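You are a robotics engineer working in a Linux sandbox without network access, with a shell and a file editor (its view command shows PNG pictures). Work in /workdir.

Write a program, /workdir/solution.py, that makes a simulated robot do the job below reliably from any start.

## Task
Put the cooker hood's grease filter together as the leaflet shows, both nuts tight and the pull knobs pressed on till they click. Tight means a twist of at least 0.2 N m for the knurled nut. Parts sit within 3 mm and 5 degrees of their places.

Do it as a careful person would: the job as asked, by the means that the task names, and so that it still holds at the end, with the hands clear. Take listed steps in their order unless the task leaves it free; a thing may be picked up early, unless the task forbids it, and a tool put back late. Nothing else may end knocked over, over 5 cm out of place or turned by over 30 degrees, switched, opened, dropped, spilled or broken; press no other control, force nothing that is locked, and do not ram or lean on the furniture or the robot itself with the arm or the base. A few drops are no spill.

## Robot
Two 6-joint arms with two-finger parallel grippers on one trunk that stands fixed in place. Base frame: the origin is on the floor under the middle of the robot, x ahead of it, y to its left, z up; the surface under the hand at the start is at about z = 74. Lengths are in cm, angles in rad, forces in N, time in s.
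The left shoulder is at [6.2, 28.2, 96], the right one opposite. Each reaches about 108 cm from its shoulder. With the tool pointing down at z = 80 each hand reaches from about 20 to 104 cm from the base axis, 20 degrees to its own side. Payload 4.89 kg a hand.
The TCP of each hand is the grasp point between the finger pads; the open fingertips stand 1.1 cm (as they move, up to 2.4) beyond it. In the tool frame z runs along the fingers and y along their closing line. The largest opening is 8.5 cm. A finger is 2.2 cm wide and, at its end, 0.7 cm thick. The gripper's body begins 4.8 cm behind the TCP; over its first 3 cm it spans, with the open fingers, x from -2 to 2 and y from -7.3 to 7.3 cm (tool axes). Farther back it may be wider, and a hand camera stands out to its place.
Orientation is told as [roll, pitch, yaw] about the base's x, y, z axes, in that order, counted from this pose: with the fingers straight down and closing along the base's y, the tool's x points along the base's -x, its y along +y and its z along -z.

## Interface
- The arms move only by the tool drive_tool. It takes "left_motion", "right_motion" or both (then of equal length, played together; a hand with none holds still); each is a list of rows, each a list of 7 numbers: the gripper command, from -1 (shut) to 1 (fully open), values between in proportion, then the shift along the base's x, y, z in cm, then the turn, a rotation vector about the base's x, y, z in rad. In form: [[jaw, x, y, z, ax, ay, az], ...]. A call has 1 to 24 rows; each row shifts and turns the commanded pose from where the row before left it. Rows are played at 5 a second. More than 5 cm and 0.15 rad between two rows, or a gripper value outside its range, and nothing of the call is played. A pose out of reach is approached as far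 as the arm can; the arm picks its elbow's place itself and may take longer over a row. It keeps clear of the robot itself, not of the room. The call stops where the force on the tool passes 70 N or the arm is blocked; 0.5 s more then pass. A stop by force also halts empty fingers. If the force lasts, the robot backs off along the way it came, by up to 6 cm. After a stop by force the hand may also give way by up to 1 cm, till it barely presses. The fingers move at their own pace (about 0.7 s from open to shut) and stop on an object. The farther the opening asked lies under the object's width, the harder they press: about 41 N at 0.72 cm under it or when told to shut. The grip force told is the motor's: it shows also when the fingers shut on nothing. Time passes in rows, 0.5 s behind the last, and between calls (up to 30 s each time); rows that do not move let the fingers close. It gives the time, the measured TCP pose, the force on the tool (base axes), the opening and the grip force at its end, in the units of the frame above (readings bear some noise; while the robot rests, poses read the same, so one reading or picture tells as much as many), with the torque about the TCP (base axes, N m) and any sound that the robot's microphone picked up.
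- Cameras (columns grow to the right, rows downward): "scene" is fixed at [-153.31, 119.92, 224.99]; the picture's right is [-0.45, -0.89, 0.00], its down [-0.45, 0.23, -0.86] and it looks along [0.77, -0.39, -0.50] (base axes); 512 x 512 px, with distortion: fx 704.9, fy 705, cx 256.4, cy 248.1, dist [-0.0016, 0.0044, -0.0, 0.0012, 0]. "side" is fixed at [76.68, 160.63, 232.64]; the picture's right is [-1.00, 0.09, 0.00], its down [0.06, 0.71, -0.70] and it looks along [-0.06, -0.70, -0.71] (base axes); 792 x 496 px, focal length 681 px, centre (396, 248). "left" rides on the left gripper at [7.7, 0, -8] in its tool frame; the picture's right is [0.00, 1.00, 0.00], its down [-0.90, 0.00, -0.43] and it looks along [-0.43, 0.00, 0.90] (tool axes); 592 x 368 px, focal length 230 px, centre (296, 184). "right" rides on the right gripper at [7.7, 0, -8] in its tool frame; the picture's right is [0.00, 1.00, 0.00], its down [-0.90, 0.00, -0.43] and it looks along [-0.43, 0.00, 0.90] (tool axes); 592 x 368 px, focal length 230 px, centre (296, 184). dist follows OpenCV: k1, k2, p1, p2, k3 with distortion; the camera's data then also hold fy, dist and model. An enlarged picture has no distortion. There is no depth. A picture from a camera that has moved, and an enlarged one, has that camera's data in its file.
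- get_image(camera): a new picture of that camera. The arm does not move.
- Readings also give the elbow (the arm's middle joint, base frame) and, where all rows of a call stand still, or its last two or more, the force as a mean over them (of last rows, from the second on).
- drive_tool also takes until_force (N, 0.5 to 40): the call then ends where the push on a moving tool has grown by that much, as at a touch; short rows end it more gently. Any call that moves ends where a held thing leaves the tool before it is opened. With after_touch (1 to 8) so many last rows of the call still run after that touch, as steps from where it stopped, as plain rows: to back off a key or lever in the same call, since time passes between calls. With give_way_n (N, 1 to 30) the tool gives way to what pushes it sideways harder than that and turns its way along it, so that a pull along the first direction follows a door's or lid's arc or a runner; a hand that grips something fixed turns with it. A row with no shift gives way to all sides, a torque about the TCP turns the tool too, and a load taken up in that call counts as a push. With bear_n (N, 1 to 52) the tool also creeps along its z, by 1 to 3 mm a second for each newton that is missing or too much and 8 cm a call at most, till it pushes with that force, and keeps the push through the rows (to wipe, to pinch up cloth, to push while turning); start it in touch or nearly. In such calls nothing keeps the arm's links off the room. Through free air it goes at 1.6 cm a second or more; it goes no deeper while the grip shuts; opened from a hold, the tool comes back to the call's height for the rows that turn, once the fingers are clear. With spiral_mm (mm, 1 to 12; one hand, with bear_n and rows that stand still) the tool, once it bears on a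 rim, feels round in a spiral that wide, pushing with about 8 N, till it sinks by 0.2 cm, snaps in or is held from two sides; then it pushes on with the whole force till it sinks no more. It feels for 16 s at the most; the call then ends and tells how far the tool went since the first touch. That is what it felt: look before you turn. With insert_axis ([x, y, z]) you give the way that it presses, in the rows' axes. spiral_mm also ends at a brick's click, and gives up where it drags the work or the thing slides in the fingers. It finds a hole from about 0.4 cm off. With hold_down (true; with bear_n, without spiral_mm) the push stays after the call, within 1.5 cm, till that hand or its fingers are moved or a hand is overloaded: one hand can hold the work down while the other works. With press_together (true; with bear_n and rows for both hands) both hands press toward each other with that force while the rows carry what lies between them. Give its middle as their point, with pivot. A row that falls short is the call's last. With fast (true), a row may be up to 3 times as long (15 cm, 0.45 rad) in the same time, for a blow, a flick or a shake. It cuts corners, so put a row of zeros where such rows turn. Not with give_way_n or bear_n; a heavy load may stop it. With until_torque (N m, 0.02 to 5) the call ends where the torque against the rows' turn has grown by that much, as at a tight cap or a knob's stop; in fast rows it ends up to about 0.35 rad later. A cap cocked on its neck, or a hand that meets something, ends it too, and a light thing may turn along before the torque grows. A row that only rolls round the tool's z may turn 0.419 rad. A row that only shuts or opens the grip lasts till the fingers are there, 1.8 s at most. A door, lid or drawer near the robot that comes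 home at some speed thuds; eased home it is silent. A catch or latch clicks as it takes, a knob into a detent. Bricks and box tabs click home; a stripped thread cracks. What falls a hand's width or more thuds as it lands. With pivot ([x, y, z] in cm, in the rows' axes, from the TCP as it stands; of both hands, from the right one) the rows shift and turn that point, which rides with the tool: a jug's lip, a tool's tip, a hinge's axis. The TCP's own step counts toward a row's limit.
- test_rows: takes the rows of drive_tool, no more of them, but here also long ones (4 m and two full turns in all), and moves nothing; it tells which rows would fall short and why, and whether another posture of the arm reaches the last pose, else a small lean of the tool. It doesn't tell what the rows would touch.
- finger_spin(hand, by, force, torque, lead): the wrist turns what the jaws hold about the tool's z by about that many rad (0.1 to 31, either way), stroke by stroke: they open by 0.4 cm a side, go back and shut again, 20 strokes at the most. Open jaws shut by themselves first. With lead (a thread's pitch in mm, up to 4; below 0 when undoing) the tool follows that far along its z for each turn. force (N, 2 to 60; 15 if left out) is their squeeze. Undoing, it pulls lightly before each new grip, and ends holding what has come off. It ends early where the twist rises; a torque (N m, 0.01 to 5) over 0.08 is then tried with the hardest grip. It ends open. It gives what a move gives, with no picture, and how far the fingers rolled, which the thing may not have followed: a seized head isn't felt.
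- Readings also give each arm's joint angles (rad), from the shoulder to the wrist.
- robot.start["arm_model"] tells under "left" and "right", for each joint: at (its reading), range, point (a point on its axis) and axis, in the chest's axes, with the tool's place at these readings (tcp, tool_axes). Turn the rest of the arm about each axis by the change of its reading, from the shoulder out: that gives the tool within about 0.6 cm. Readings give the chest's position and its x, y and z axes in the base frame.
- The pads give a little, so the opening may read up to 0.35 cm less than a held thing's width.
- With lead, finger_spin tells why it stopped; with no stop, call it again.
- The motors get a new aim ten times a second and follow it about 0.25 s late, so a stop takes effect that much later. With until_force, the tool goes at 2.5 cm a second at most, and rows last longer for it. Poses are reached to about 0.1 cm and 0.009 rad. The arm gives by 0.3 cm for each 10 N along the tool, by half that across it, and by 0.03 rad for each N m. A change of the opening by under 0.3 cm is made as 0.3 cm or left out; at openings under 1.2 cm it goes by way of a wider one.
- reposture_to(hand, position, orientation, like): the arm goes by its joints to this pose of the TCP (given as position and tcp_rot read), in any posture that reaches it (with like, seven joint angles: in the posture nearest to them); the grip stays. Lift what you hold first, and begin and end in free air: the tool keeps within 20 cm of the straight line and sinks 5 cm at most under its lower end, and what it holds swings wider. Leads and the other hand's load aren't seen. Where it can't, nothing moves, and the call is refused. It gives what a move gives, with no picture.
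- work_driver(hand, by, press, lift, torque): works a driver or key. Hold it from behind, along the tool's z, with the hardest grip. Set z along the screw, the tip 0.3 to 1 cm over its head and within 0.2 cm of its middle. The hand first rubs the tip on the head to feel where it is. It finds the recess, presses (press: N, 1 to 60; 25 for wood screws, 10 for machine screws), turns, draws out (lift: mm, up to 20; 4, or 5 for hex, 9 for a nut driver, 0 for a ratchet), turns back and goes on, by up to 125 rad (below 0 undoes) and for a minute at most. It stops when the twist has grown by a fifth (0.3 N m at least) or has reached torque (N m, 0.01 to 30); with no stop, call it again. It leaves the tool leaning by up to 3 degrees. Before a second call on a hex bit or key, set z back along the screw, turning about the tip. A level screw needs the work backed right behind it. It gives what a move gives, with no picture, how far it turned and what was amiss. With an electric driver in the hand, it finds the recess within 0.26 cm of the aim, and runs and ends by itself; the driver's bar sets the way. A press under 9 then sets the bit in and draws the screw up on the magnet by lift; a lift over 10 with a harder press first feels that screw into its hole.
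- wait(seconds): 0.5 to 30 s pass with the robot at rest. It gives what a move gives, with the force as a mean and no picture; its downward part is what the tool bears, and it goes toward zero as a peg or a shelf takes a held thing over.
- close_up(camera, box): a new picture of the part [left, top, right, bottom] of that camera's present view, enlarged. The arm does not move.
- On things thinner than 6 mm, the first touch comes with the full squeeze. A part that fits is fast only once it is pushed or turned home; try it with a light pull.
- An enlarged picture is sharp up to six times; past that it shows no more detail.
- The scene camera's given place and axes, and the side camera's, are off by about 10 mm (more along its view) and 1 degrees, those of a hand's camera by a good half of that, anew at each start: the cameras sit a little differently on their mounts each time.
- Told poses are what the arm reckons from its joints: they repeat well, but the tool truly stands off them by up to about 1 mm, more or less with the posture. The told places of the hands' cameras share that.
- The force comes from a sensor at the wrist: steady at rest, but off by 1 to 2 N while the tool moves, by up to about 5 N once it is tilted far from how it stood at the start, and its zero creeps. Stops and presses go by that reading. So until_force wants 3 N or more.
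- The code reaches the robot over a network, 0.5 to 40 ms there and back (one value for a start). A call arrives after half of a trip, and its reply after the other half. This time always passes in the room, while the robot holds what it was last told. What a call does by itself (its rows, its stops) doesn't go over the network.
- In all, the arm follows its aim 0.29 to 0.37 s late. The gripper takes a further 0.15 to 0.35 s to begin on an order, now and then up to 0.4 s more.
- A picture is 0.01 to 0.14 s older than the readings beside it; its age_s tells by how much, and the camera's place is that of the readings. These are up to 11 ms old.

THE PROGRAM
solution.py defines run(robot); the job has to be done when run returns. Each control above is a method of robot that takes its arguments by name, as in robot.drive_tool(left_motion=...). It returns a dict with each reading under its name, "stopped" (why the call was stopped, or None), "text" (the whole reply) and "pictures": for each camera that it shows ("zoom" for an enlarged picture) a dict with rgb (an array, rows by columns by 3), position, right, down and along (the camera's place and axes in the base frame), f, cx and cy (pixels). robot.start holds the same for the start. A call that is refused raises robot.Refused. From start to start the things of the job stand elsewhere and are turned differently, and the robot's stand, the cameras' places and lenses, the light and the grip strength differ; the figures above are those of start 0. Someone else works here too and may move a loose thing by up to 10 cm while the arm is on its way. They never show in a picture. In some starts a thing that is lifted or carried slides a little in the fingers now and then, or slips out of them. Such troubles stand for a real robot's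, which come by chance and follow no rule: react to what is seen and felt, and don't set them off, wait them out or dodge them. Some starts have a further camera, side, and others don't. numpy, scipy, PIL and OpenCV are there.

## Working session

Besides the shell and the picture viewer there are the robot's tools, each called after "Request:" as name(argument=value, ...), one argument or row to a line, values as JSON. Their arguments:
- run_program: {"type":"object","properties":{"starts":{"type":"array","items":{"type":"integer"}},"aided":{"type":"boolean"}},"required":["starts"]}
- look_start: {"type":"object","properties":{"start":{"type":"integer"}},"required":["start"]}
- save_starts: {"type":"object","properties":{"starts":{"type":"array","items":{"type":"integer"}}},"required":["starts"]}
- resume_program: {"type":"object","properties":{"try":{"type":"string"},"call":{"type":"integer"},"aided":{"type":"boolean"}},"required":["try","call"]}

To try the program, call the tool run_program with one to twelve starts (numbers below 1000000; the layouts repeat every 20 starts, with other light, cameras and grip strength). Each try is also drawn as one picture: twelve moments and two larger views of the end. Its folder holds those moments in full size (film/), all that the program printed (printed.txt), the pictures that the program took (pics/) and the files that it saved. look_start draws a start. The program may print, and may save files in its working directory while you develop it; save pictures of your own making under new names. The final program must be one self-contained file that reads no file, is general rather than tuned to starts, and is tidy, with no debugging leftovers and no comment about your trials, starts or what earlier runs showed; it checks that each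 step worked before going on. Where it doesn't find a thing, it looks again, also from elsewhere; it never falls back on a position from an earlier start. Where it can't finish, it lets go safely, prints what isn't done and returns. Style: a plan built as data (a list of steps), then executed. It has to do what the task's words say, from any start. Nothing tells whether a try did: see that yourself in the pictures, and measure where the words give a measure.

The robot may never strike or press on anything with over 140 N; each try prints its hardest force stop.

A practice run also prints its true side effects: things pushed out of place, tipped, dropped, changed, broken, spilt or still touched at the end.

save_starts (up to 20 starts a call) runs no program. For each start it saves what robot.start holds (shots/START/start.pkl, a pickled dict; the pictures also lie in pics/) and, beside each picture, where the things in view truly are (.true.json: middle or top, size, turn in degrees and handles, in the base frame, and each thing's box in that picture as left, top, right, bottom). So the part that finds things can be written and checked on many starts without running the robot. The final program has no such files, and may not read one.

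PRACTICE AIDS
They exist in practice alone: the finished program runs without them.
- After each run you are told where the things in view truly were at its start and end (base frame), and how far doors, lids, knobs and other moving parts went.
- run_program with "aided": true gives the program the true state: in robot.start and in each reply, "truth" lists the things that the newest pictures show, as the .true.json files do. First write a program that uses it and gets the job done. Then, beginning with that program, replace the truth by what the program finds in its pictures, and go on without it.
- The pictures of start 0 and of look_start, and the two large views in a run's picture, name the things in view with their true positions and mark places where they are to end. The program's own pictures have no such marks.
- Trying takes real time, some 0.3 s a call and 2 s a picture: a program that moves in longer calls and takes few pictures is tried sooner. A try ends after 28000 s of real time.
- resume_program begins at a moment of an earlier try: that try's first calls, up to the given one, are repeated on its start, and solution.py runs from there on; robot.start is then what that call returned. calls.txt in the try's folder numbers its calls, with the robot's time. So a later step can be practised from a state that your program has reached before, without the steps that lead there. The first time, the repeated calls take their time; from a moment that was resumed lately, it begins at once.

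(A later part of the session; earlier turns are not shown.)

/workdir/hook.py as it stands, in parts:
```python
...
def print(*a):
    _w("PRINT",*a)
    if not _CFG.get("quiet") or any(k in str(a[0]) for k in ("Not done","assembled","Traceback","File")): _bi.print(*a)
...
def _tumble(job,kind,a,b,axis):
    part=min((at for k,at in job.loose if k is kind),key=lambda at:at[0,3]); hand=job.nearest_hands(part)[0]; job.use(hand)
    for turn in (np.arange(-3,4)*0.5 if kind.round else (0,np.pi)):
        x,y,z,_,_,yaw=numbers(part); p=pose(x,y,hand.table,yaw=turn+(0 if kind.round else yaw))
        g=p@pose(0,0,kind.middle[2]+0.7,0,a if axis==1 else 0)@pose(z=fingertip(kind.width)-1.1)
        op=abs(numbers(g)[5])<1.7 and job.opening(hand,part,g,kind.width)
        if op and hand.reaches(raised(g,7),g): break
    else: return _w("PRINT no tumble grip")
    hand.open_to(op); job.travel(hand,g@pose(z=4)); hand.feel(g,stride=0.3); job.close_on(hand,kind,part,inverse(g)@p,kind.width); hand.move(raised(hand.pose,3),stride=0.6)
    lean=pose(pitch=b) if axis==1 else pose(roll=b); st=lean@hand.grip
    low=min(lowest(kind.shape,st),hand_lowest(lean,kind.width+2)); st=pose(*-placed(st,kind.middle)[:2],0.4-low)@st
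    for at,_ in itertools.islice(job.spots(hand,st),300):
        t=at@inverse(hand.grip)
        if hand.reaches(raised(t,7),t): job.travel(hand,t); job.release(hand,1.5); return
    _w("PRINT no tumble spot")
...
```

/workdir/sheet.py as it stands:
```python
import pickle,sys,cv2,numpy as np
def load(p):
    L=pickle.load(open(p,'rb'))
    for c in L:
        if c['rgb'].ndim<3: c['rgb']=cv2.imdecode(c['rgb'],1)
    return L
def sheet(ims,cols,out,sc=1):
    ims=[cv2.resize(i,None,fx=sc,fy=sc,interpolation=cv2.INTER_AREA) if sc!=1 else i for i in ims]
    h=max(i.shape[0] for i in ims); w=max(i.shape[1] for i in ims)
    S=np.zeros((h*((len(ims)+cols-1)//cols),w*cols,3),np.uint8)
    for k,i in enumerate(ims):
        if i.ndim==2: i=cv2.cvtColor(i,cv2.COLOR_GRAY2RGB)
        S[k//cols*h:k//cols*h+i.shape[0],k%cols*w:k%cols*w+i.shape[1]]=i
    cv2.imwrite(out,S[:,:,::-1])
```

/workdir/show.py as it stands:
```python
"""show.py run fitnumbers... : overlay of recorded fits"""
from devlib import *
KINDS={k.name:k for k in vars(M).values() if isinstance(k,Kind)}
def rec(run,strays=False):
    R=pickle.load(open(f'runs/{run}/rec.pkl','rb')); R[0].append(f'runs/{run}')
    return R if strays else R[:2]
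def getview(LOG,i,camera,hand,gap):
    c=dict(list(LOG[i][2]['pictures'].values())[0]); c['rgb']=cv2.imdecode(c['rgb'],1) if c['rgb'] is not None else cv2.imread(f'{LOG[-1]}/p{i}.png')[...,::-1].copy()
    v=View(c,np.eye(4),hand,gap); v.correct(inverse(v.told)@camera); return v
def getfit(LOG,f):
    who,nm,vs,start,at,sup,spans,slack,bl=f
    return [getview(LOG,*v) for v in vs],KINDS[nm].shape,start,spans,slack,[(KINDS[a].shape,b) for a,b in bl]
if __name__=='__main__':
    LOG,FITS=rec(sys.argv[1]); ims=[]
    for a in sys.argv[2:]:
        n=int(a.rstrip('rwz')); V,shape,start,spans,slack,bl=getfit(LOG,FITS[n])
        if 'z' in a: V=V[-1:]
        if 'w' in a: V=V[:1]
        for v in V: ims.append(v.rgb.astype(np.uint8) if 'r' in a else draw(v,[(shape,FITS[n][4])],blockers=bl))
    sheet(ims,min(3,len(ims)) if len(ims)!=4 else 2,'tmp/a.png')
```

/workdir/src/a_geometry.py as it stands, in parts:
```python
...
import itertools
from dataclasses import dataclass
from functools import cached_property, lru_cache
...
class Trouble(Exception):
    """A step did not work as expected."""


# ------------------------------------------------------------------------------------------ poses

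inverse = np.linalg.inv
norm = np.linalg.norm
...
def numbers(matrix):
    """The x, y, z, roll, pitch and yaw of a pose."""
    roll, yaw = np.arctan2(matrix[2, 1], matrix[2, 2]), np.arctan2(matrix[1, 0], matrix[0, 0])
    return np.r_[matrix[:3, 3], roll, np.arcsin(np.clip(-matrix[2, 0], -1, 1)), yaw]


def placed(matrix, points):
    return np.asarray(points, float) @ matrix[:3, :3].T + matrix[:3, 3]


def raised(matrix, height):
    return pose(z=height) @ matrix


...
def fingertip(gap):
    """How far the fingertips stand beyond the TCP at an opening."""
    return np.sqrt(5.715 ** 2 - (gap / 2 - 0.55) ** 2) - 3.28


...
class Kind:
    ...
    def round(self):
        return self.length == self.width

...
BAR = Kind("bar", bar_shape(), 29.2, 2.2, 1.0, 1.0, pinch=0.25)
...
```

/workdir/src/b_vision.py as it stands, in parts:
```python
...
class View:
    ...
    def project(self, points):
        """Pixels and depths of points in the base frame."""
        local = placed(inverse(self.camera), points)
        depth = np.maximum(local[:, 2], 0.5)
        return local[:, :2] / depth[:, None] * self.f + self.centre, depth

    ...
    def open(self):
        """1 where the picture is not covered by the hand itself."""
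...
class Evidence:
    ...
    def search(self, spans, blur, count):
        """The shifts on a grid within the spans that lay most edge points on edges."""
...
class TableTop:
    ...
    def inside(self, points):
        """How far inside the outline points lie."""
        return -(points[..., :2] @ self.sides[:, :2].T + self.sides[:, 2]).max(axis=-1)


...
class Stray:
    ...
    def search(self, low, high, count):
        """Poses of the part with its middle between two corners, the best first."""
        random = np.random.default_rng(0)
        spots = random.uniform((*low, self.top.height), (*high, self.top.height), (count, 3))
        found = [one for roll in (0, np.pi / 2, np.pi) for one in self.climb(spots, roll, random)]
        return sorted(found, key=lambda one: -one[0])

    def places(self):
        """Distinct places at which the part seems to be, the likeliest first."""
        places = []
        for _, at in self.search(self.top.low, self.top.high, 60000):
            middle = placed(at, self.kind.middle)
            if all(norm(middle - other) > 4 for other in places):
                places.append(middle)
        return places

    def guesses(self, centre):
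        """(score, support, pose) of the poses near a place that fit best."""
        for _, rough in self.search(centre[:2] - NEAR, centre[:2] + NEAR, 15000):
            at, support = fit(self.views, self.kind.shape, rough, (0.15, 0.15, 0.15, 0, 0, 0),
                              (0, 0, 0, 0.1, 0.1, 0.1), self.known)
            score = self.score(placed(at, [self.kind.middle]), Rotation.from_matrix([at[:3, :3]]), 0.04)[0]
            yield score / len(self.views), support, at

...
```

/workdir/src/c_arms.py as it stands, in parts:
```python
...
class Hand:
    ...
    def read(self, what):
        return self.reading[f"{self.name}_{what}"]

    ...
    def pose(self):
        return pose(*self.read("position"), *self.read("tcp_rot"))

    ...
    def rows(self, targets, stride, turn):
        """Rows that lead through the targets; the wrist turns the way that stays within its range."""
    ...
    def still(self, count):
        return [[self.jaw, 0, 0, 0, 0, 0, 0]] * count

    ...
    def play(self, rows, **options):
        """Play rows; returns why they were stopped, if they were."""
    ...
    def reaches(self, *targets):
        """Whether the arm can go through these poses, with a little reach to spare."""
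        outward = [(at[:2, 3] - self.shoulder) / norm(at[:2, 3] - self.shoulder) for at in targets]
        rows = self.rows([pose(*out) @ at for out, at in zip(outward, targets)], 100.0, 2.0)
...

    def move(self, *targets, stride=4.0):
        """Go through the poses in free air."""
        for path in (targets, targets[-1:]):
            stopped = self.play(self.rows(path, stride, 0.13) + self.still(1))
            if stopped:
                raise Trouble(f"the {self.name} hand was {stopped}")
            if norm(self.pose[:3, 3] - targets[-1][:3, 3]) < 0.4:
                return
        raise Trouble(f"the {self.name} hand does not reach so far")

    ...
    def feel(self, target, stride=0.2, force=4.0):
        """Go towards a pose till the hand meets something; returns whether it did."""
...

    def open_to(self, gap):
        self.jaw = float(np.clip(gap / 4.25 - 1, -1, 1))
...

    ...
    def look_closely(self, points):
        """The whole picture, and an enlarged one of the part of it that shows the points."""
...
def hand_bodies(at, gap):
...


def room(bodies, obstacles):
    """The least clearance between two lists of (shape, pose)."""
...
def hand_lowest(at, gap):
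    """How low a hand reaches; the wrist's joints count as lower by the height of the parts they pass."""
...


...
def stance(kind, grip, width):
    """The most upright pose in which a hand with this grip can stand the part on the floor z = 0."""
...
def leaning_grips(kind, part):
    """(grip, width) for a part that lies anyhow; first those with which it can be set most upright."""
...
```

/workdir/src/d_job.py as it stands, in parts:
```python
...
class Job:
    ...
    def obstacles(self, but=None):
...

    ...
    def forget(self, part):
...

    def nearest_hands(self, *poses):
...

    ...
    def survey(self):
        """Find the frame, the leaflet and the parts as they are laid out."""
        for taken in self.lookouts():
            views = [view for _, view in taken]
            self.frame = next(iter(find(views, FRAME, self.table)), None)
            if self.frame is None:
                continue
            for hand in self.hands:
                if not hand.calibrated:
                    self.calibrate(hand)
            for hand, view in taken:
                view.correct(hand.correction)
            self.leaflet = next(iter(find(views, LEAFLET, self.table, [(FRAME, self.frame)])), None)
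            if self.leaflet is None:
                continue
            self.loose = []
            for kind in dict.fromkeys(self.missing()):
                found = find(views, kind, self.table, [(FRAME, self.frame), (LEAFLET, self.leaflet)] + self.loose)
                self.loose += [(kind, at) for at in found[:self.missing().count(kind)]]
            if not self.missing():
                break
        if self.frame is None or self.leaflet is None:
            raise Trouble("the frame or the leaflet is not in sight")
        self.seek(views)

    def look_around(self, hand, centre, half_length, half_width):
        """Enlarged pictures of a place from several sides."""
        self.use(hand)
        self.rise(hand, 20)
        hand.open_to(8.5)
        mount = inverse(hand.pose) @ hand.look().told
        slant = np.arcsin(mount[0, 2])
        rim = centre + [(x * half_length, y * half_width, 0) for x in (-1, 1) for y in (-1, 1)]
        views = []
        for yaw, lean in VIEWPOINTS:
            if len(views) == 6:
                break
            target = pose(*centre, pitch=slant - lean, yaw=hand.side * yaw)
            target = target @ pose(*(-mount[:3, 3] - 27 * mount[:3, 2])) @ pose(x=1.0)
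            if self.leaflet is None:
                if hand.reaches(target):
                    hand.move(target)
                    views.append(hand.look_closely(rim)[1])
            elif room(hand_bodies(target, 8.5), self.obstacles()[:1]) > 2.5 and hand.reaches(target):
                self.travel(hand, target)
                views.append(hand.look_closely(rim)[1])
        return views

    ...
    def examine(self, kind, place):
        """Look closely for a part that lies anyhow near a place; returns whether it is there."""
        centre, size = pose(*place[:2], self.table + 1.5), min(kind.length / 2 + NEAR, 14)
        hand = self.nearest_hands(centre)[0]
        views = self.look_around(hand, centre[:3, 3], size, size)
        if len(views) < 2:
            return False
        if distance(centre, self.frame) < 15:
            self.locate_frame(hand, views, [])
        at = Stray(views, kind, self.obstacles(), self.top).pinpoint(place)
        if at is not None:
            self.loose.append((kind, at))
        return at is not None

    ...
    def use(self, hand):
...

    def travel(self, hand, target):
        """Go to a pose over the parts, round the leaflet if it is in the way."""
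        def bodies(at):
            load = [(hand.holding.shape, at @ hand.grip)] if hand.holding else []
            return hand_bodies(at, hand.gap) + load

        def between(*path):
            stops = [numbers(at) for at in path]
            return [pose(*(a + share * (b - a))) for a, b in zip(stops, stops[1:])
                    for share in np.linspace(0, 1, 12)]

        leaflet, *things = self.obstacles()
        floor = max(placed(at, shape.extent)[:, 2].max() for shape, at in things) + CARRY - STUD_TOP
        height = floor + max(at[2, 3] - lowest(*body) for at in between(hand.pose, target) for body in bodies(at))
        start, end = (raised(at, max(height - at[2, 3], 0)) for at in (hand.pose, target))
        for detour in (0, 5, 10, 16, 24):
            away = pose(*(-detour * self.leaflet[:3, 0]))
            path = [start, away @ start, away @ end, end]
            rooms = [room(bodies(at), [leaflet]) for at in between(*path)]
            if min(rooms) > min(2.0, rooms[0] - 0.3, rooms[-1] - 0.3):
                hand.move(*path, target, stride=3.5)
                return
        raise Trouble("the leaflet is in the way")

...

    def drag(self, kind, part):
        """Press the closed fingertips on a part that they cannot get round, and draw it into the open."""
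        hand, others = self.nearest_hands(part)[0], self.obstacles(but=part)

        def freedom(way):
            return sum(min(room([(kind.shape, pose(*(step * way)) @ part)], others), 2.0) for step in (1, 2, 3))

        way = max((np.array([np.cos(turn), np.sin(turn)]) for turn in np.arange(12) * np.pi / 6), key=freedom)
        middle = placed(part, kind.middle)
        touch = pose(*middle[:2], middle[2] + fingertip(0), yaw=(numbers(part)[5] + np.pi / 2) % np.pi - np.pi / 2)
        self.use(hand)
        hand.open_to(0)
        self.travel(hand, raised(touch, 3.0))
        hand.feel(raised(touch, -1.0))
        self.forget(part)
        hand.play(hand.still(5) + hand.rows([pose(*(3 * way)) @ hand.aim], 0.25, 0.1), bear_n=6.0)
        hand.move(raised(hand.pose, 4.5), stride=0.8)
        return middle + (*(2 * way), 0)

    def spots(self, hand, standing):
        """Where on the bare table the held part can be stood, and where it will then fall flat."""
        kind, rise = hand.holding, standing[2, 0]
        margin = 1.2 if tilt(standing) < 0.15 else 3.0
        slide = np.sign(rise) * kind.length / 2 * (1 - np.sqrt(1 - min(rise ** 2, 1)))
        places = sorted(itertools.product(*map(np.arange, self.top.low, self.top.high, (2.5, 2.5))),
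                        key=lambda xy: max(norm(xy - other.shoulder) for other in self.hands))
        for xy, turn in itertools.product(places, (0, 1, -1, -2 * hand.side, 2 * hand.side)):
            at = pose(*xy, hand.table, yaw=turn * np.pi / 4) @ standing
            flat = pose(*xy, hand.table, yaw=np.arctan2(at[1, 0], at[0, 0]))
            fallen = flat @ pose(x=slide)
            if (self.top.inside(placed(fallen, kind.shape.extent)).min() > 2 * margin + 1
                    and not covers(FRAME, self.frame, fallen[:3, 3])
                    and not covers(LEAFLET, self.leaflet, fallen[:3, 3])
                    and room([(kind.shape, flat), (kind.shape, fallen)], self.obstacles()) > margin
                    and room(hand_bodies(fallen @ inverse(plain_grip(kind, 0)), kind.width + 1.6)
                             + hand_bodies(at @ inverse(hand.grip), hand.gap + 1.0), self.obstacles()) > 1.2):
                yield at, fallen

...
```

```bash
cd /workdir && grep -B7 "^PRINT (most" runs/017_start3/dev.txt | cut -c1-170; grep "STRAY#6" runs/017_start3/dev.txt | cut -c1-150; awk '/STEP knob \[-0.7/,/did not close/' runs/017_start12/dev.txt | cut -c1-170 | tail -5;  awk '/STEP knob \[0, 1.2/,/STRAY#2/' runs/017_start12/dev.txt | grep -E "release|_tumble" | cut -c1-150 | tail -4
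```

```text
570 t=760 play<move<travel<look_around l [21.97, 59.66, 91.89] [0.0, -0.005, -1.197] gap 8.53 F [0.5, 0.0, -0.2] M [0.03, 0.09, 0.01]   
573 test left every row is in reach
574 t=762 play<move<travel<look_around l [19.71, 65.36, 89.4] [0.0, -0.401, -1.199] gap 8.53 F [0.0, -0.8, -0.8] M [0.07, 0.03, 0.01]   
577 test left left hand would fall short: row 1 (row 1: the arm would meet the robot's body; short by 4.
578 test left every row is in reach
579 t=766 play<move<travel<look_around l [19.98, 59.71, 91.05] [-0.002, -0.136, -0.4] gap 8.53 F [0.1, 0.1, -0.6] M [0.0, 0.04, 0.0]   
580 t=766 play<move<travel<look_around l [19.98, 59.72, 91.05] [-0.002, -0.136, -0.402] gap 8.53 F [0.0, 0.1, -0.3] M [-0.01, 0.03, -0.01]   
PRINT (most recent call last):
STRAY#6 places trough 16 views 24s [[53.1, 59.2, 79.3], [22.2, 70.4, 78.3], [23.1, 56.9, 76.9]] 
164 t=192 play<open_to<_tumble<_scenario l [43.95, 48.03, 106.0] [-0.003, 0.0, 0.002] gap 4.44 F [0.5, 0.0, -0.2] M [0.0, 0.09, -0.02]   
165 t=197 play<move<travel<_tumble l [68.95, 53.66, 80.69] [0.002, -0.702, -1.503] gap 4.44 F [-0.4, 0.0, 1.9] M [0.17, 0.02, 0.07]   
166 t=200 play<feel<_tumble<_scenario l [69.07, 51.17, 77.6] [0.002, -0.7, -1.503] gap 4.44 F [-0.1, 0.5, 1.4] M [0.05, 0.05, 0.03]   
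167 t=202 play<open_to<close_on<_tumble l [69.07, 51.17, 77.6] [0.002, -0.7, -1.503] gap 0.0 F [-0.2, 0.7, 1.4] M [0.03, 0.04, 0.05]   
PRINT the fingers did not close on the knob
266 t=335 play<move<travel<_tumble l [76.4, 23.87, 85.76] [0.001, 0.766, 0.452] gap 2.76 F [-0.8, 0.1, -0.4] M [-0.01, -0.05, 0.02]   
267 t=339 play<move<travel<_tumble l [83.96, 7.92, 86.46] [-0.002, 1.204, 1.566] gap 2.76 F [-0.7, 0.5, 1.3] M [0.13, 0.04, 0.16]   
268 t=341 play<open_to<release<_tumble l [83.96, 7.91, 86.45] [-0.002, 1.204, 1.566] gap 4.24 F [-0.6, 0.3, 1.5] M [0.15, 0.04, 0.16]  {'heard': 'thud
269 t=343 play<move<release<_tumble l [83.98, 12.19, 88.08] [-0.003, 1.204, 1.564] gap 4.24 F [-0.4, 0.0, 1.4] M [0.17, 0.06, 0.1]   
```

```bash
cd /workdir && python3 - <<'EOF'
def sub(path, old, new, count=1):
    s=open(path).read(); assert s.count(old)>=1, old[:60]; open(path,'w').write(s.replace(old,new,count))
def between(path, start, end, new):
    s=open(path).read(); i=s.index(start); j=s.index(end,i); open(path,'w').write(s[:i]+new+s[j:])
A,B,C,D='src/a_geometry.py','src/b_vision.py','src/c_arms.py','src/d_job.py'
between(D,"    def drag(self","    def spots(self",'''    def drag(self, kind, part):
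        """Press the fingertips on a part that they cannot get round, and draw it into the open."""
        hand, others = self.nearest_hands(part)[0], self.obstacles(but=part)

        def freedom(way):
            moved = [pose(*(step * way)) @ part for step in (1, 2, 3)]
            return (sum(min(room([(kind.shape, at)], others), 2.0) for at in moved)
                    + min(self.top.inside(placed(moved[-1], kind.shape.extent)).min(), 3.0))

        way = max((np.array([np.cos(turn), np.sin(turn)]) for turn in np.arange(12) * np.pi / 6), key=freedom)
        middle, yaw = placed(part, kind.middle), (numbers(part)[5] + np.pi / 2) % np.pi - np.pi / 2
        gap = 1.5 if abs(part[2, 2]) > 0.8 else 0.0     # on a channel's walls, not between them
        touch = pose(*middle[:2], middle[2] + fingertip(gap), yaw=yaw)
        self.use(hand)
        hand.open_to(gap)
        self.travel(hand, raised(touch, 3.0))
        self.forget(part)
        if not hand.feel(raised(touch, -0.3)):
            raise Trouble(f"the {kind.name} is not where it was")
        hand.play(hand.still(5) + hand.rows([pose(*(3 * way)) @ hand.aim], 0.25, 0.1), bear_n=6.0)
        hand.move(raised(hand.pose, 4.5), stride=0.8)
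        return middle + (*(3 * way), 0)

''')
between(B,"    def places(self):","    def guesses(self",'''    def places(self):
        """Distinct places on the table at which the part seems to be, the likeliest first."""
        places = []
        for score, at in self.search(self.top.low, self.top.high, 60000):
            middle = placed(at, self.kind.middle)
            if score > 0 and self.top.inside(middle) > 0 and all(norm(middle - one) > 4 for one in places):
                places.append(middle)
        return places

''')
between(D,"            if self.leaflet is None:\n                if hand.reaches(target)","        return views",'''            clear = self.leaflet is None or room(hand_bodies(target, 8.5), self.obstacles()[:1]) > 2.5
            if clear and hand.reaches(target):
                with suppress(OutOfReach):
                    self.travel(hand, target) if self.leaflet is not None else hand.move(target)
                    views.append(hand.look_closely(rim)[1])
''')
sub(A,'''    """A step did not work as expected."""
''','''    """A step did not work as expected."""


class OutOfReach(Trouble):
    """A hand cannot get to a pose."""
''')
sub(A,"from dataclasses","from contextlib import suppress\nfrom dataclasses")
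sub(C,'raise Trouble(f"the {self.name} hand does not reach so far")','raise OutOfReach(f"the {self.name} hand does not reach so far")')
sub(D,'raise Trouble("the leaflet is in the way")','raise OutOfReach("the leaflet is in the way")')
H='hook.py'
sub(H,'''    for turn in (np.arange(-3,4)*0.5 if kind.round else (0,np.pi)):''','''    for hgt,turn in itertools.product((0.7,1.0,1.3),np.arange(-3,4)*0.5 if kind.round else (0,np.pi)):''')
sub(H,"kind.middle[2]+0.7,0,a","kind.middle[2]+hgt,0,a")
EOF
python3 build.py "{'scenario':[('nut',0.4,-1.3,1),('nut',-0.6,1.2,1),('trough','drag'),('bar',0,1.0,0),('nut',-0.6,1.0,1),('bar',0,-1.3,0)]}" && python3 -c "import solution"
```

```text
1595 lines
```

Request:
run_program(
  starts=[3,15,18],
)

```text
start 3: the program ran to its end; ended at 2508 s after 1836 calls; force stops 0; side effects: none; picture: runs/018_start3/film.png
truly, at the start (base frame, cm): filter frame middle [69.4, -1.7, 76.4], turned -90.0 degrees; grease trough middle [52.9, 18.7, 74.7], turned -83.0 degrees; grease trough middle [55.3, 25.0, 74.7], turned 81.0 degrees; grease trough middle [57.1, 36.8, 74.7], turned -179.0 degrees; grease trough middle [70.1, 19.0, 74.7], turned -85.0 degrees; grease trough middle [95.7, 28.0, 74.7], turned 172.0 degrees; grease trough middle [74.0, 29.4, 74.7], turned 43.0 degrees; baffle middle [61.6, -21.3, 74.7], turned 96.0 degrees; baffle middle [72.8, -39.6, 74.7], turned -133.0 degrees; baffle middle [54.6, -35.2, 74.7], turned -20.0 degrees; baffle middle [69.2, -28.6, 74.7], turned -85.0 degrees; baffle middle [88.3, -40.0, 74.7], turned -173.0 degrees; clamp bar middle [48.8, -2.3, 75.0], turned -93.0 degrees; knurled nut middle [62.5, -38.8, 74.7], turned 175.0 degrees; pull knob middle [75.2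, 46.2, 75.4], turned 79.0 degrees; knurled nut middle [81.9, -8.4, 74.7], turned 134.0 degrees
truly, at the end (base frame, cm): filter frame middle [69.4, -1.7, 76.4], turned -90.0 degrees; grease trough middle [55.4, 17.2, 74.7], turned -83.0 degrees; grease trough middle [55.3, 25.0, 74.7], turned 81.0 degrees; grease trough middle [57.1, 36.8, 74.7], turned -179.0 degrees; grease trough middle [70.1, 19.0, 74.7], turned -85.0 degrees; grease trough middle [95.7, 28.0, 74.7], turned 172.0 degrees; grease trough middle [74.0, 29.4, 74.7], turned 43.0 degrees; baffle middle [61.6, -21.3, 74.7], turned 96.0 degrees; baffle middle [72.8, -39.6, 74.7], turned -133.0 degrees; baffle middle [54.6, -35.2, 74.7], turned -20.0 degrees; baffle middle [69.2, -28.6, 74.7], turned -85.0 degrees; baffle middle [88.3, -40.0, 74.7], turned -173.0 degrees; clamp bar middle [76.2, 35.4, 75.0], turned -45.0 degrees; knurled nut middle [56.5, -1.5, 74.7], turned -65.0 degrees; pull knob middle [75.2, 46.2, 75.4], turned 79.0 degrees; knurled nut middle [81.9, -8.4, 74.7], turned 134.0 degrees
nut [0.4, -1.3, 1] True
nut [-0.6, 1.2, 1] True
trough ['drag'] True
bar [0, 1.0, 0] True
nut: the nut slipped out of the fingers
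nut: the nut is not where it was put
nut: the nut is not where it was put
nut: the fingers met something on the way to the nut
nut: the nut slipped out of the fingers
nut [-0.6, 1.0, 1] True
bar: the bar slipped out of the fingers
bar [0, -1.3, 0] True

start 15: the program ran to its end; ended at 13515 s after 9715 calls; force stops 1, the hardest at 108 N; side effects: baffle nut on the floor; picture: runs/018_start15/film.png
truly, at the start (base frame, cm): filter frame middle [76.5, -9.4, 76.4], turned 91.0 degrees; grease trough middle [56.2, 33.7, 74.7], turned -139.0 degrees; grease trough middle [82.8, 21.0, 74.7], turned -155.0 degrees; grease trough middle [85.8, 43.4, 74.7], turned -83.0 degrees; grease trough middle [78.4, 9.5, 74.7], turned -100.0 degrees; grease trough middle [71.4, 43.2, 74.7], turned -138.0 degrees; grease trough middle [62.0, 15.2, 74.7], turned 97.0 degrees; baffle middle [64.9, -29.4, 74.7], turned -106.0 degrees; baffle middle [60.2, -36.3, 74.7], turned -91.0 degrees; baffle middle [55.5, -50.7, 74.7], turned 6.0 degrees; baffle middle [77.7, -37.4, 74.7], turned -4.0 degrees; baffle middle [93.4, -44.0, 74.7], turned 168.0 degrees; clamp bar middle [56.5, -4.9, 75.0], turned -100.0 degrees; knurled nut middle [83.0, -28.5, 74.7], turned -20.0 degrees; pull knob middle [90.6, 30.3, 75.4], turned 17.0 degrees; knurled nut middle [72.9, -55.8, 74.7], turned 140.0 degrees
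truly, at the end (base frame, cm): filter frame middle [76.6, -9.8, 76.4], turned 91.0 degrees; grease trough middle [59.1, 33.7, 74.7], turned -139.0 degrees; grease trough middle [82.8, 21.0, 74.7], turned -155.0 degrees; grease trough middle [85.8, 43.4, 74.7], turned -83.0 degrees; grease trough middle [78.4, 9.5, 74.7], turned -100.0 degrees; grease trough middle [71.4, 43.2, 74.7], turned -138.0 degrees; grease trough middle [62.0, 15.2, 74.7], turned 97.0 degrees; baffle middle [64.9, -29.4, 74.7], turned -106.0 degrees; baffle middle [60.2, -36.3, 74.7], turned -91.0 degrees; baffle middle [55.5, -50.7, 74.7], turned 6.0 degrees; baffle middle [77.7, -37.4, 74.7], turned -4.0 degrees; baffle middle [93.4, -44.0, 74.7], turned 168.0 degrees; clamp bar middle [61.9, -6.6, 75.0], turned 94.0 degrees; knurled nut middle [54.0, 1.0, 74.7], turned 43.0 degrees; pull knob middle [90.6, 30.3, 75.4], turned 17.0 degrees; pull knob middle [74.6, 19.5, 75.4], turned 177.0 degrees
nut [0.4, -1.3, 1] True
nut: the fingers did not close on the nut
nut: the fingers did not close on the nut
nut: still askew
nut: the nut slipped out of the fingers
nut: still askew
nut: still askew
nut: the nut slipped out of the fingers
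nut: the nut slipped out of the fingers
nut [-0.6, 1.2, 1] False
trough: still askew
trough: still askew
trough: still askew
trough: the nut slipped out of the fingers
trough: still askew
trough: still askew
trough: still askew
trough: still askew
trough ['drag'] False
bar: still askew
bar: the nut slipped out of the fingers
bar: still askew
bar: still askew
bar: still askew
bar: the nut is not where it was put
bar: the nut is not where it was put
bar: the nut slipped out of the fingers
bar [0, 1.0, 0] False
nut: still askew
nut: still askew
nut: still askew
nut: the nut slipped out of the fingers
nut: the nut slipped out of the fingers
nut: the fingers did not close on the nut
nut: the fingers did not close on the nut
nut: the fingers did not close on the nut
nut [-0.6, 1.0, 1] False
bar: the nut slipped out of the fingers
bar: the fingers did not close on the nut
bar: the fingers did not close on the nut
bar: the fingers did not close on the nut
bar: the fingers did not close on the nut
bar: the fingers did not close on the nut
bar: the fingers did not close on the nut
bar: the fingers did not close on the nut
bar [0, -1.3, 0] False

start 18: the program ran to its end; ended at 10551 s after 7034 calls; force stops 0; side effects: none; picture: runs/018_start18/film.png
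truly, at the start (base frame, cm): filter frame middle [59.1, 5.4, 76.4], turned -88.0 degrees; grease trough middle [41.1, 22.1, 74.7], turned -45.0 degrees; grease trough middle [46.0, 32.5, 74.7], turned -90.0 degrees; grease trough middle [43.3, 50.9, 74.7], turned -59.0 degrees; grease trough middle [69.8, 24.5, 74.7], turned -92.0 degrees; grease trough middle [63.4, 34.4, 74.7], turned 118.0 degrees; grease trough middle [56.2, 49.3, 74.7], turned 6.0 degrees; baffle middle [48.8, -42.3, 74.7], turned -71.0 degrees; baffle middle [78.2, -39.8, 74.7], turned 114.0 degrees; baffle middle [49.3, -22.2, 74.7], turned -30.0 degrees; baffle middle [67.5, -15.5, 74.7], turned -107.0 degrees; baffle middle [64.5, -22.5, 74.7], turned -90.0 degrees; clamp bar middle [36.8, -2.2, 75.0], turned -84.0 degrees; knurled nut middle [59.9, -32.7, 74.7], turned -51.0 degrees; pull knob middle [46.5, 42.4, 75.4], turned 100.0 degrees; knurled nut middle [64.7, -27.3, 74.7], turned -10.0 degrees
truly, at the end (base frame, cm): filter frame middle [59.1, 5.4, 76.4], turned -88.0 degrees; grease trough middle [43.3, 50.9, 74.7], turned -59.0 degrees; grease trough middle [69.8, 24.5, 74.7], turned -92.0 degrees; grease trough middle [63.4, 34.4, 74.7], turned 118.0 degrees; grease trough middle [56.2, 49.3, 74.7], turned 6.0 degrees; baffle middle [48.8, -42.3, 74.7], turned -71.0 degrees; baffle middle [78.2, -39.8, 74.7], turned 114.0 degrees; baffle middle [49.3, -22.2, 74.7], turned -30.0 degrees; baffle middle [67.5, -15.5, 74.7], turned -107.0 degrees; baffle middle [64.5, -22.5, 74.7], turned -90.0 degrees; clamp bar middle [73.5, 40.3, 75.0], turned 125.0 degrees; knurled nut middle [39.2, 0.8, 74.7], turned 89.0 degrees; pull knob middle [46.5, 42.4, 75.4], turned 100.0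 degrees; knurled nut middle [64.7, -27.3, 74.7], turned -10.0 degrees; pull knob middle [39.3, 39.1, 75.4], turned 146.0 degrees
nut [0.4, -1.3, 1] True
nut [-0.6, 1.2, 1] True
trough ['drag'] True
bar: still askew
bar: still askew
bar: still askew
bar: still askew
bar: still askew
bar: still askew
bar: still askew
bar: still askew
bar [0, 1.0, 0] False
nut: still askew
nut: still askew
nut: still askew
nut: still askew
nut: still askew
nut: still askew
nut: still askew
nut: still askew
nut [-0.6, 1.0, 1] False
bar: still askew
bar: still askew
bar: still askew
bar: still askew
bar [0, -1.3, 0] True
```

```bash
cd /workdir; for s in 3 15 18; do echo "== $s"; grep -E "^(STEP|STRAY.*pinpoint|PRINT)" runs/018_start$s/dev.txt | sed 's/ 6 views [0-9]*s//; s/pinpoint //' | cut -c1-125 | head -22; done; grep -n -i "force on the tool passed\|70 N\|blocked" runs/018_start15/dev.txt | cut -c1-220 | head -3
```

```text
== 3
STEP nut [0.4, -1.3, 1] 109
PRINT the nut slipped out of the fingers
STRAY#0 nut [62.5, -38.85, 74.14, -0.0, -0.01, -3.13] [[0.655, 0.75], [0.648, 0.754], [0.651, 0.749]]
PRINT nut [0.4, -1.3, 1] True
STEP nut [-0.6, 1.2, 1] 196
STRAY#1 nut [51.49, -8.88, 74.16, -0.0, -0.0, -2.18] [[0.675, 0.705], [0.674, 0.702], [0.674, 0.698]]
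PRINT nut [-0.6, 1.2, 1] True
STEP trough ['drag'] 286
PRINT from [53.02, 18.7, 74.05, 0.0, -0.0, 0.13]
PRINT to [55.62, 17.2, 74.75]
STRAY#3 trough [55.48, 17.2, 74.01, 0.01, 0.01, -3.02] [[0.238, 0.445], [0.237, 0.444], [0.234, 0.444]]
PRINT trough ['drag'] True
STEP bar [0, 1.0, 0] 373
PRINT the fingers did not close on the bar
STRAY#5 bar [48.38, -8.17, 74.14, 0.0, 0.0, -1.66] [[0.373, 0.629], [0.373, 0.628], [0.373, 0.628]]
PRINT bar [0, 1.0, 0] True
STEP nut [-0.6, 1.0, 1] 461
STRAY#6 nut [55.18, -6.28, 75.79, 1.79, -0.99, -1.68] [[0.166, 0.255], [0.127, 0.265], [0.152, 0.188]]
PRINT nut: the nut slipped out of the fingers
STRAY#7 nut [56.21, -6.21, 74.03, -0.19, 0.14, -0.91] [[0.309, 0.31], [0.302, 0.3], [0.302, 0.277]]
STRAY#8 nut [56.37, 1.13, 73.99, 0.1, 0.07, 0.4] [[0.286, 0.262], [0.287, 0.252], [0.28, 0.232]]
STRAY#9 nut [56.38, 1.1, 73.97, -0.07, -0.1, 3.11] [[0.284, 0.254], [0.275, 0.249], [0.273, 0.236]]
== 15
STEP nut [0.4, -1.3, 1] 111
STRAY#0 nut [61.35, -8.8, 74.09, 0.0, -0.0, 3.1] [[0.641, 0.682], [0.638, 0.68], [0.637, 0.677]]
PRINT nut [0.4, -1.3, 1] True
STEP nut [-0.6, 1.2, 1] 201
STRAY#1 nut [57.5, -5.2, 75.12, 0.51, -0.77, 2.39] [[0.186, 0.252], [0.179, 0.247], [0.172, 0.231]]
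PRINT nut: the fingers did not close on the nut
STRAY#3 nut [58.88, -5.12, 74.02, -0.22, -0.15, -1.9] [[0.281, 0.287], [0.27, 0.263], [0.252, 0.279]]
PRINT nut: the fingers did not close on the nut
STRAY#5 nut [58.84, -5.26, 74.09, -0.01, -0.13, -2.69] [[0.282, 0.297], [0.273, 0.278], [0.246, 0.283]]
STRAY#6 nut [61.42, -6.67, 74.0, 0.19, -0.18, 2.86] [[0.291, 0.288], [0.283, 0.281], [0.288, 0.262]]
STRAY#7 nut [63.94, 6.08, 73.88, -0.24, 0.19, -1.2] [[0.251, 0.263], [0.243, 0.258], [0.24, 0.235]]
STRAY#8 nut [64.14, 6.09, 73.84, -0.17, -0.25, -2.7] [[0.254, 0.271], [0.276, 0.245], [0.252, 0.255]]
STRAY#9 nut [61.33, -6.69, 73.99, 0.18, -0.19, 2.89] [[0.296, 0.284], [0.288, 0.282], [0.257, 0.289]]
STRAY#10 nut [64.03, 6.0, 73.79, -0.12, -0.15, -2.72] [[0.291, 0.25], [0.281, 0.254], [0.292, 0.235]]
STRAY#11 nut [61.33, -6.54, 73.96, -0.21, 0.13, -0.92] [[0.289, 0.285], [0.288, 0.27], [0.258, 0.275]]
PRINT nut: still askew
STRAY#12 nut [61.32, -6.56, 73.99, 0.2, 0.17, 1.09] [[0.283, 0.291], [0.263, 0.287], [0.283, 0.254]]
STRAY#13 nut [61.38, -6.68, 74.01, -0.18, 0.2, -0.42] [[0.288, 0.295], [0.293, 0.265], [0.285, 0.26]]
PRINT nut: the nut slipped out of the fingers
STRAY#14 nut [61.4, -6.71, 73.98, -0.2, 0.17, -0.41] [[0.282, 0.274], [0.268, 0.273], [0.234, 0.299]]
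STRAY#15 nut [61.45, -6.56, 73.99, -0.22, 0.15, -0.55] [[0.291, 0.282], [0.256, 0.291], [0.291, 0.249]]
STRAY#16 nut [61.52, -9.09, 73.97, 0.15, 0.2, 0.68] [[0.287, 0.285], [0.293, 0.269], [0.278, 0.268]]
== 18
STEP nut [0.4, -1.3, 1] 76
STRAY#0 nut [46.59, 3.23, 74.05, -0.01, -0.0, 2.04] [[0.656, 0.608], [0.653, 0.607], [0.654, 0.604]]
PRINT nut [0.4, -1.3, 1] True
STEP nut [-0.6, 1.2, 1] 167
STRAY#1 nut [42.37, 1.29, 74.03, -0.0, 0.0, -2.48] [[0.651, 0.653], [0.647, 0.653], [0.642, 0.65]]
PRINT nut [-0.6, 1.2, 1] True
STEP trough ['drag'] 258
PRINT from [41.15, 22.08, 74.0, 0.0, -0.0, 0.79]
PRINT the trough is not where it was
STRAY#3 trough [43.61, 17.87, 74.03, 0.02, 0.0, -2.38] [[0.273, 0.523], [0.274, 0.519], [0.272, 0.52]]
PRINT trough ['drag'] True
STEP bar [0, 1.0, 0] 341
STRAY#4 bar [73.12, 3.38, 75.54, 2.24, 0.0, -1.58] [[0.159, 0.294], [0.108, 0.232], [0.082, 0.147]]
STRAY#5 bar [77.02, 38.76, 75.05, 1.56, -0.0, 2.36] [[0.153, 0.48], [0.153, 0.478], [0.152, 0.479]]
STRAY#6 bar [77.29, 39.07, 75.06, -1.56, 0.0, -0.75] [[0.16, 0.483], [0.16, 0.482], [0.141, 0.482]]
STRAY#7 bar [77.42, 39.31, 75.08, 1.56, -0.0, 2.4] [[0.153, 0.482], [0.153, 0.479], [0.153, 0.476]]
STRAY#8 bar [77.51, 39.38, 75.08, -1.56, 0.0, -0.73] [[0.161, 0.487], [0.16, 0.489], [0.157, 0.489]]
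STRAY#9 bar [77.4, 39.22, 75.08, 1.56, -0.0, 2.4] [[0.156, 0.489], [0.155, 0.489], [0.154, 0.489]]
STRAY#10 bar [77.57, 39.45, 75.09, 1.55, -0.0, 2.41] [[0.157, 0.481], [0.156, 0.482], [0.156, 0.481]]
PRINT bar: still askew
STRAY#11 bar [77.57, 39.43, 75.09, -1.56, 0.0, -0.74] [[0.161, 0.485], [0.159, 0.487], [0.155, 0.486]]
STRAY#12 bar [77.11, 38.83, 75.09, -1.56, 0.0, -0.77] [[0.154, 0.469], [0.153, 0.469], [0.14, 0.47]]
7764:7702 t=10933 play<feel<set_down<rearrange l [53.8, 18.88, 77.61] [0.005, -0.25, -0.782] gap 0.0 F [0.3, -3.0, 2.5] M [0.45, 0.12, 0.1] stopped in row 19 (left hand): the force on the tool passed its limit at 108 N (
```

```bash
cd /workdir && cat > t12.py <<'EOF'
"""crops of stray views round the result: run:stray ..."""
from show import *
ims=[]; cache={}
for a in sys.argv[1:]:
    run,n=a.split(':')
    if run not in cache: cache[run]=rec(run,True)
    LOG,FITS,ST=cache[run]
    name,kind,vs,known,args,res=ST[int(n)]
    for v in vs:
        v=getview(LOG,*v); c=v.project(placed(res,[KINDS[kind].middle]))[0][0]
        ims.append(cv2.resize(cv2.getRectSubPix(v.rgb.astype(np.uint8),(80,80),tuple(map(float,c))),None,fx=3,fy=3,interpolation=cv2.INTER_CUBIC))
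sheet(ims,6,'tmp/a.png')
EOF
python3 t12.py 018_start15:0 018_start15:3 018_start15:1 018_start3:6; sed -n 7755,7768p runs/018_start15/dev.txt | cut -c1-200
```

```text
STRAY#172 pinpoint nut 6 views 6s [63.97, 5.91, 73.8, 0.16, -0.16, 2.32] [[0.28, 0.269], [0.265, 0.275], [0.282, 0.251]]
7694 test left every row is in reach
7695 t=10912 play<open_to<rearrange<put_right l [62.03, 2.88, 91.66] [0.004, -0.056, 1.0] gap 3.57 F [0.4, -3.0, 2.9] M [0.38, 0.1, 0.05]   
7696 t=10916 play<move<travel<rearrange l [53.96, 18.59, 81.06] [0.002, 0.002, 0.064] gap 3.57 F [0.3, -2.9, 3.0] M [0.41, 0.07, 0.05]   
7697 t=10919 play<feel<rearrange<put_right l [53.93, 18.5, 77.15] [0.002, 0.003, 0.064] gap 3.57 F [0.4, -3.3, 3.2] M [0.45, 0.08, 0.06]   
7698 t=10921 play<open_to<close_on<rearrange l [53.93, 18.5, 77.15] [0.002, 0.003, 0.064] gap 2.56 F [0.2, -3.3, 3.7] M [0.42, 0.08, 0.05]   
7699 t=10923 play<move<rearrange<put_right l [53.92, 18.5, 80.17] [0.002, 0.003, 0.064] gap 2.56 F [0.2, -3.4, 1.9] M [0.45, 0.05, 0.03]   
7700 test left every row is in reach
7701 t=10929 play<move<travel<set_down l [53.51, 18.94, 80.62] [0.001, -0.241, -0.785] gap 2.56 F [0.6, -3.0, 2.5] M [0.43, 0.16, 0.11]   
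7702 t=10933 play<feel<set_down<rearrange l [53.8, 18.88, 77.61] [0.005, -0.25, -0.782] gap 0.0 F [0.3, -3.0, 2.5] M [0.45, 0.12, 0.1] stopped in row 19 (left hand): the force on the tool passed its l
PRINT nut: the nut slipped out of the fingers
7703 t=10935 play<open_to<let_go<take_stock l [53.82, 18.88, 77.68] [0.005, -0.25, -0.782] gap 1.01 F [0.3, -2.8, 2.5] M [0.41, 0.11, 0.09]  {'stops so far': '1, the hardest at 108 N'} 
7704 t=10937 play<move<rise<let_go l [53.38, 19.1, 85.94] [0.005, -0.25, -0.782] gap 1.01 F [0.6, -2.9, 2.4] M [0.42, 0.16, 0.11]  {'stops so far': '1, the hardest at 108 N'} 
7705 t=10940 play<move<rise<lookouts l [48.62, 21.36, 105.99] [0.005, -0.25, -0.782] gap 1.01 F [0.2, -2.8, 2.2] M [0.41, 0.11, 0.09]  {'stops so far': '1, the hardest at 108 N'} 
```

View /workdir/tmp/a.png

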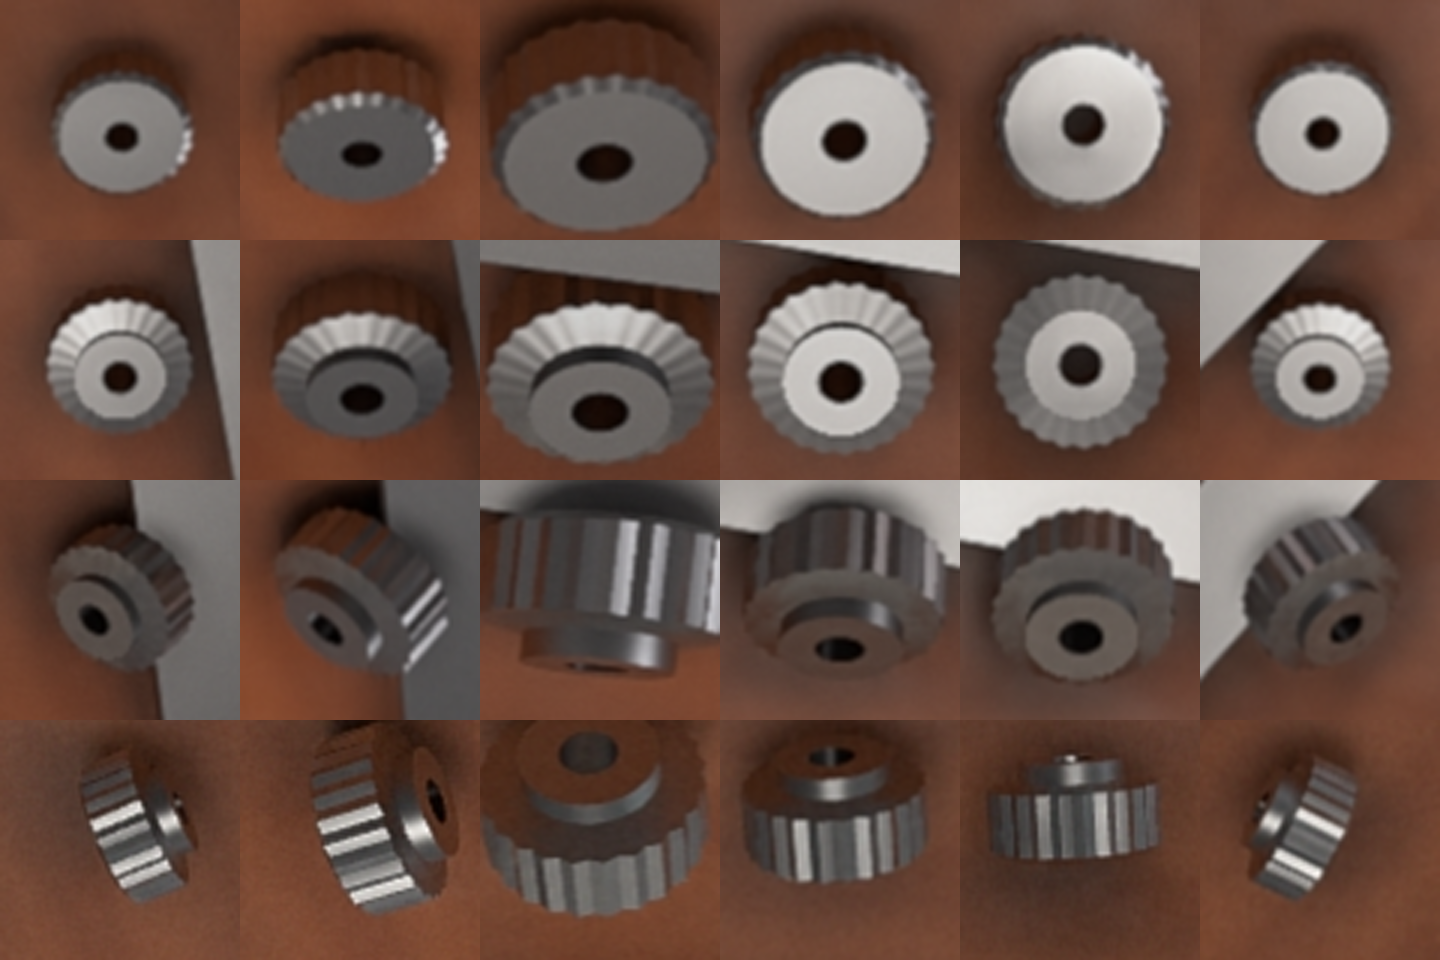

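```bash
cd /workdir && awk '/STRAY#5 /,/STRAY#6 /' runs/018_start18/dev.txt | grep -v "test\|look_around" | cut -c1-175 | head -12; python3 - <<'EOF'
from devlib import *
part=pose(0,0,1.1,1.57,0,0)
G=leaning_grips(BAR,part); n=0
for grip,w in G:
    g=part@inverse(grip)
    if hand_lowest(g,w+0.9)>0.1:
        st=stance(BAR,grip,w); print(w,numbers(g),'->',numbers(st)[3:5],'hand',numbers(st@inverse(grip))[2:5]); n+=1
        if n>3: break
EOF
```

```text
STRAY#5 pinpoint bar 6 views 8s [77.02, 38.76, 75.05, 1.56, -0.0, 2.36] [[0.153, 0.48], [0.153, 0.478], [0.152, 0.479]]
479 t=624 play<open_to<rearrange<put_right l [74.57, 35.13, 91.58] [0.002, -0.056, 1.002] gap 2.58 F [0.5, 0.2, -0.1] M [-0.04, 0.09, 0.02]   
480 t=629 play<move<travel<rearrange l [77.25, 39.06, 80.56] [0.012, 0.007, -0.784] gap 2.58 F [0.0, -0.4, 0.0] M [0.03, 0.01, 0.03]   
481 t=632 play<feel<rearrange<put_right l [77.31, 39.07, 76.72] [0.012, 0.005, -0.782] gap 2.58 F [-0.1, -0.2, 0.1] M [0.0, 0.0, 0.02]   
482 t=635 play<open_to<close_on<rearrange l [77.31, 39.06, 76.72] [0.012, 0.005, -0.782] gap 0.99 F [-0.3, 0.0, 0.1] M [-0.06, 0.01, 0.02]   
483 t=637 play<move<rearrange<put_right l [77.24, 38.97, 79.69] [0.012, 0.005, -0.782] gap 0.99 F [0.1, 0.6, -1.8] M [-0.11, 0.04, 0.0]   
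487 t=646 play<move<travel<set_down l [75.38, 37.65, 82.36] [0.897, -0.199, -0.78] gap 0.99 F [-0.1, 0.7, -0.3] M [-0.2, 0.12, -0.09]   
488 t=651 play<feel<set_down<rearrange l [75.37, 37.63, 78.72] [0.897, -0.187, -0.782] gap 0.99 F [0.0, 0.4, 1.0] M [0.0, 0.18, -0.12] stopped in row 20 (left hand): the force
489 t=653 play<open_to<release<set_down l [75.37, 37.63, 78.71] [0.902, -0.195, -0.782] gap 2.05 F [0.1, 0.0, 0.9] M [-0.1, 0.07, -0.02]   
490 t=655 play<move<release<set_down l [72.49, 35.56, 81.42] [0.906, -0.204, -0.783] gap 2.05 F [-0.1, 0.9, 0.6] M [-0.15, 0.04, -0.14]   
   fit#160 guesses bar sup 0.48 d [0.077, 0.019, 0.026, 0.002, -0.003, -0.0] at [77.294, 39.072, 75.06, -1.556, 0.0, -0.748]
   fit#161 guesses bar sup 0.48 d [0.068, -0.009, 0.029, -0.0, -0.003, 0.002] at [77.294, 39.072, 75.06, -1.556, 0.0, -0.748]
1.0 [ 0.    -0.499  2.735 -0.001 -0.     0.   ] -> [ 0.671 -0.2  ] hand [ 4.951 -0.9   -0.2  ]
1.0 [ 0.265 -0.499  2.709 -0.001  0.2   -0.   ] -> [ 0.645 -0.223] hand [ 5.259 -0.9   -0.1  ]
1.0 [-0.265 -0.499  2.709 -0.001 -0.2    0.   ] -> [0.645 0.223] hand [ 5.259 -0.9    0.1  ]
1.0 [ 3.5   -0.499  2.735 -0.001 -0.     0.   ] -> [ 0.671 -0.2  ] hand [ 5.646 -0.9   -0.2  ]
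```

```bash
cd /workdir && python3 - <<'EOF'
import pickle,numpy as np
S=pickle.load(open('shots/0/start.pkl','rb'))
m=S['arm_model']['left']
for k,v in m.items(): print(k,np.round(np.array(v,float),2).tolist())
EOF
ls runs/018_start18/film | head -20
```

```text
at [-0.01, 0.32, 0.0, 1.39, 1.71, 1.57, -0.01]
range [[-2.97, 2.97], [-1.66, 1.95], [0.0, 0.0], [0.03, 2.86], [-1.15, 4.76], [-2.97, 2.97], [-3.05, 3.05]]
point [[6.0, 42.0, 0.0], [6.15, 28.2, 0.0], [6.15, 28.2, 0.0], [19.42, 41.45, 40.33], [58.22, 41.88, 34.82], [58.37, 29.18, 34.82], [68.37, 29.29, 24.83]]
axis [[0.0, 0.0, -1.0], [-0.01, 1.0, 0.0], [0.0, 0.0, 0.0], [-0.01, 1.0, 0.0], [0.01, -1.0, 0.0], [1.0, 0.01, 0.0], [-0.0, 0.0, 1.0]]
slides [0.0, 0.0, 0.0, 0.0, 0.0, 0.0, 0.0]
tcp [68.38, 29.28, 10.62]
tool_axes [[-1.0, 0.0, -0.0], [0.0, 1.0, -0.0], [0.0, -0.0, -1.0]]
00_0s.png
01_138s.png
02_355s.png
03_1126s.png
04_1714s.png
05_2603s.png
06_3553s.png
07_4373s.png
08_5380s.png
09_7337s.png
10_9015s.png
11_10551s.png
```

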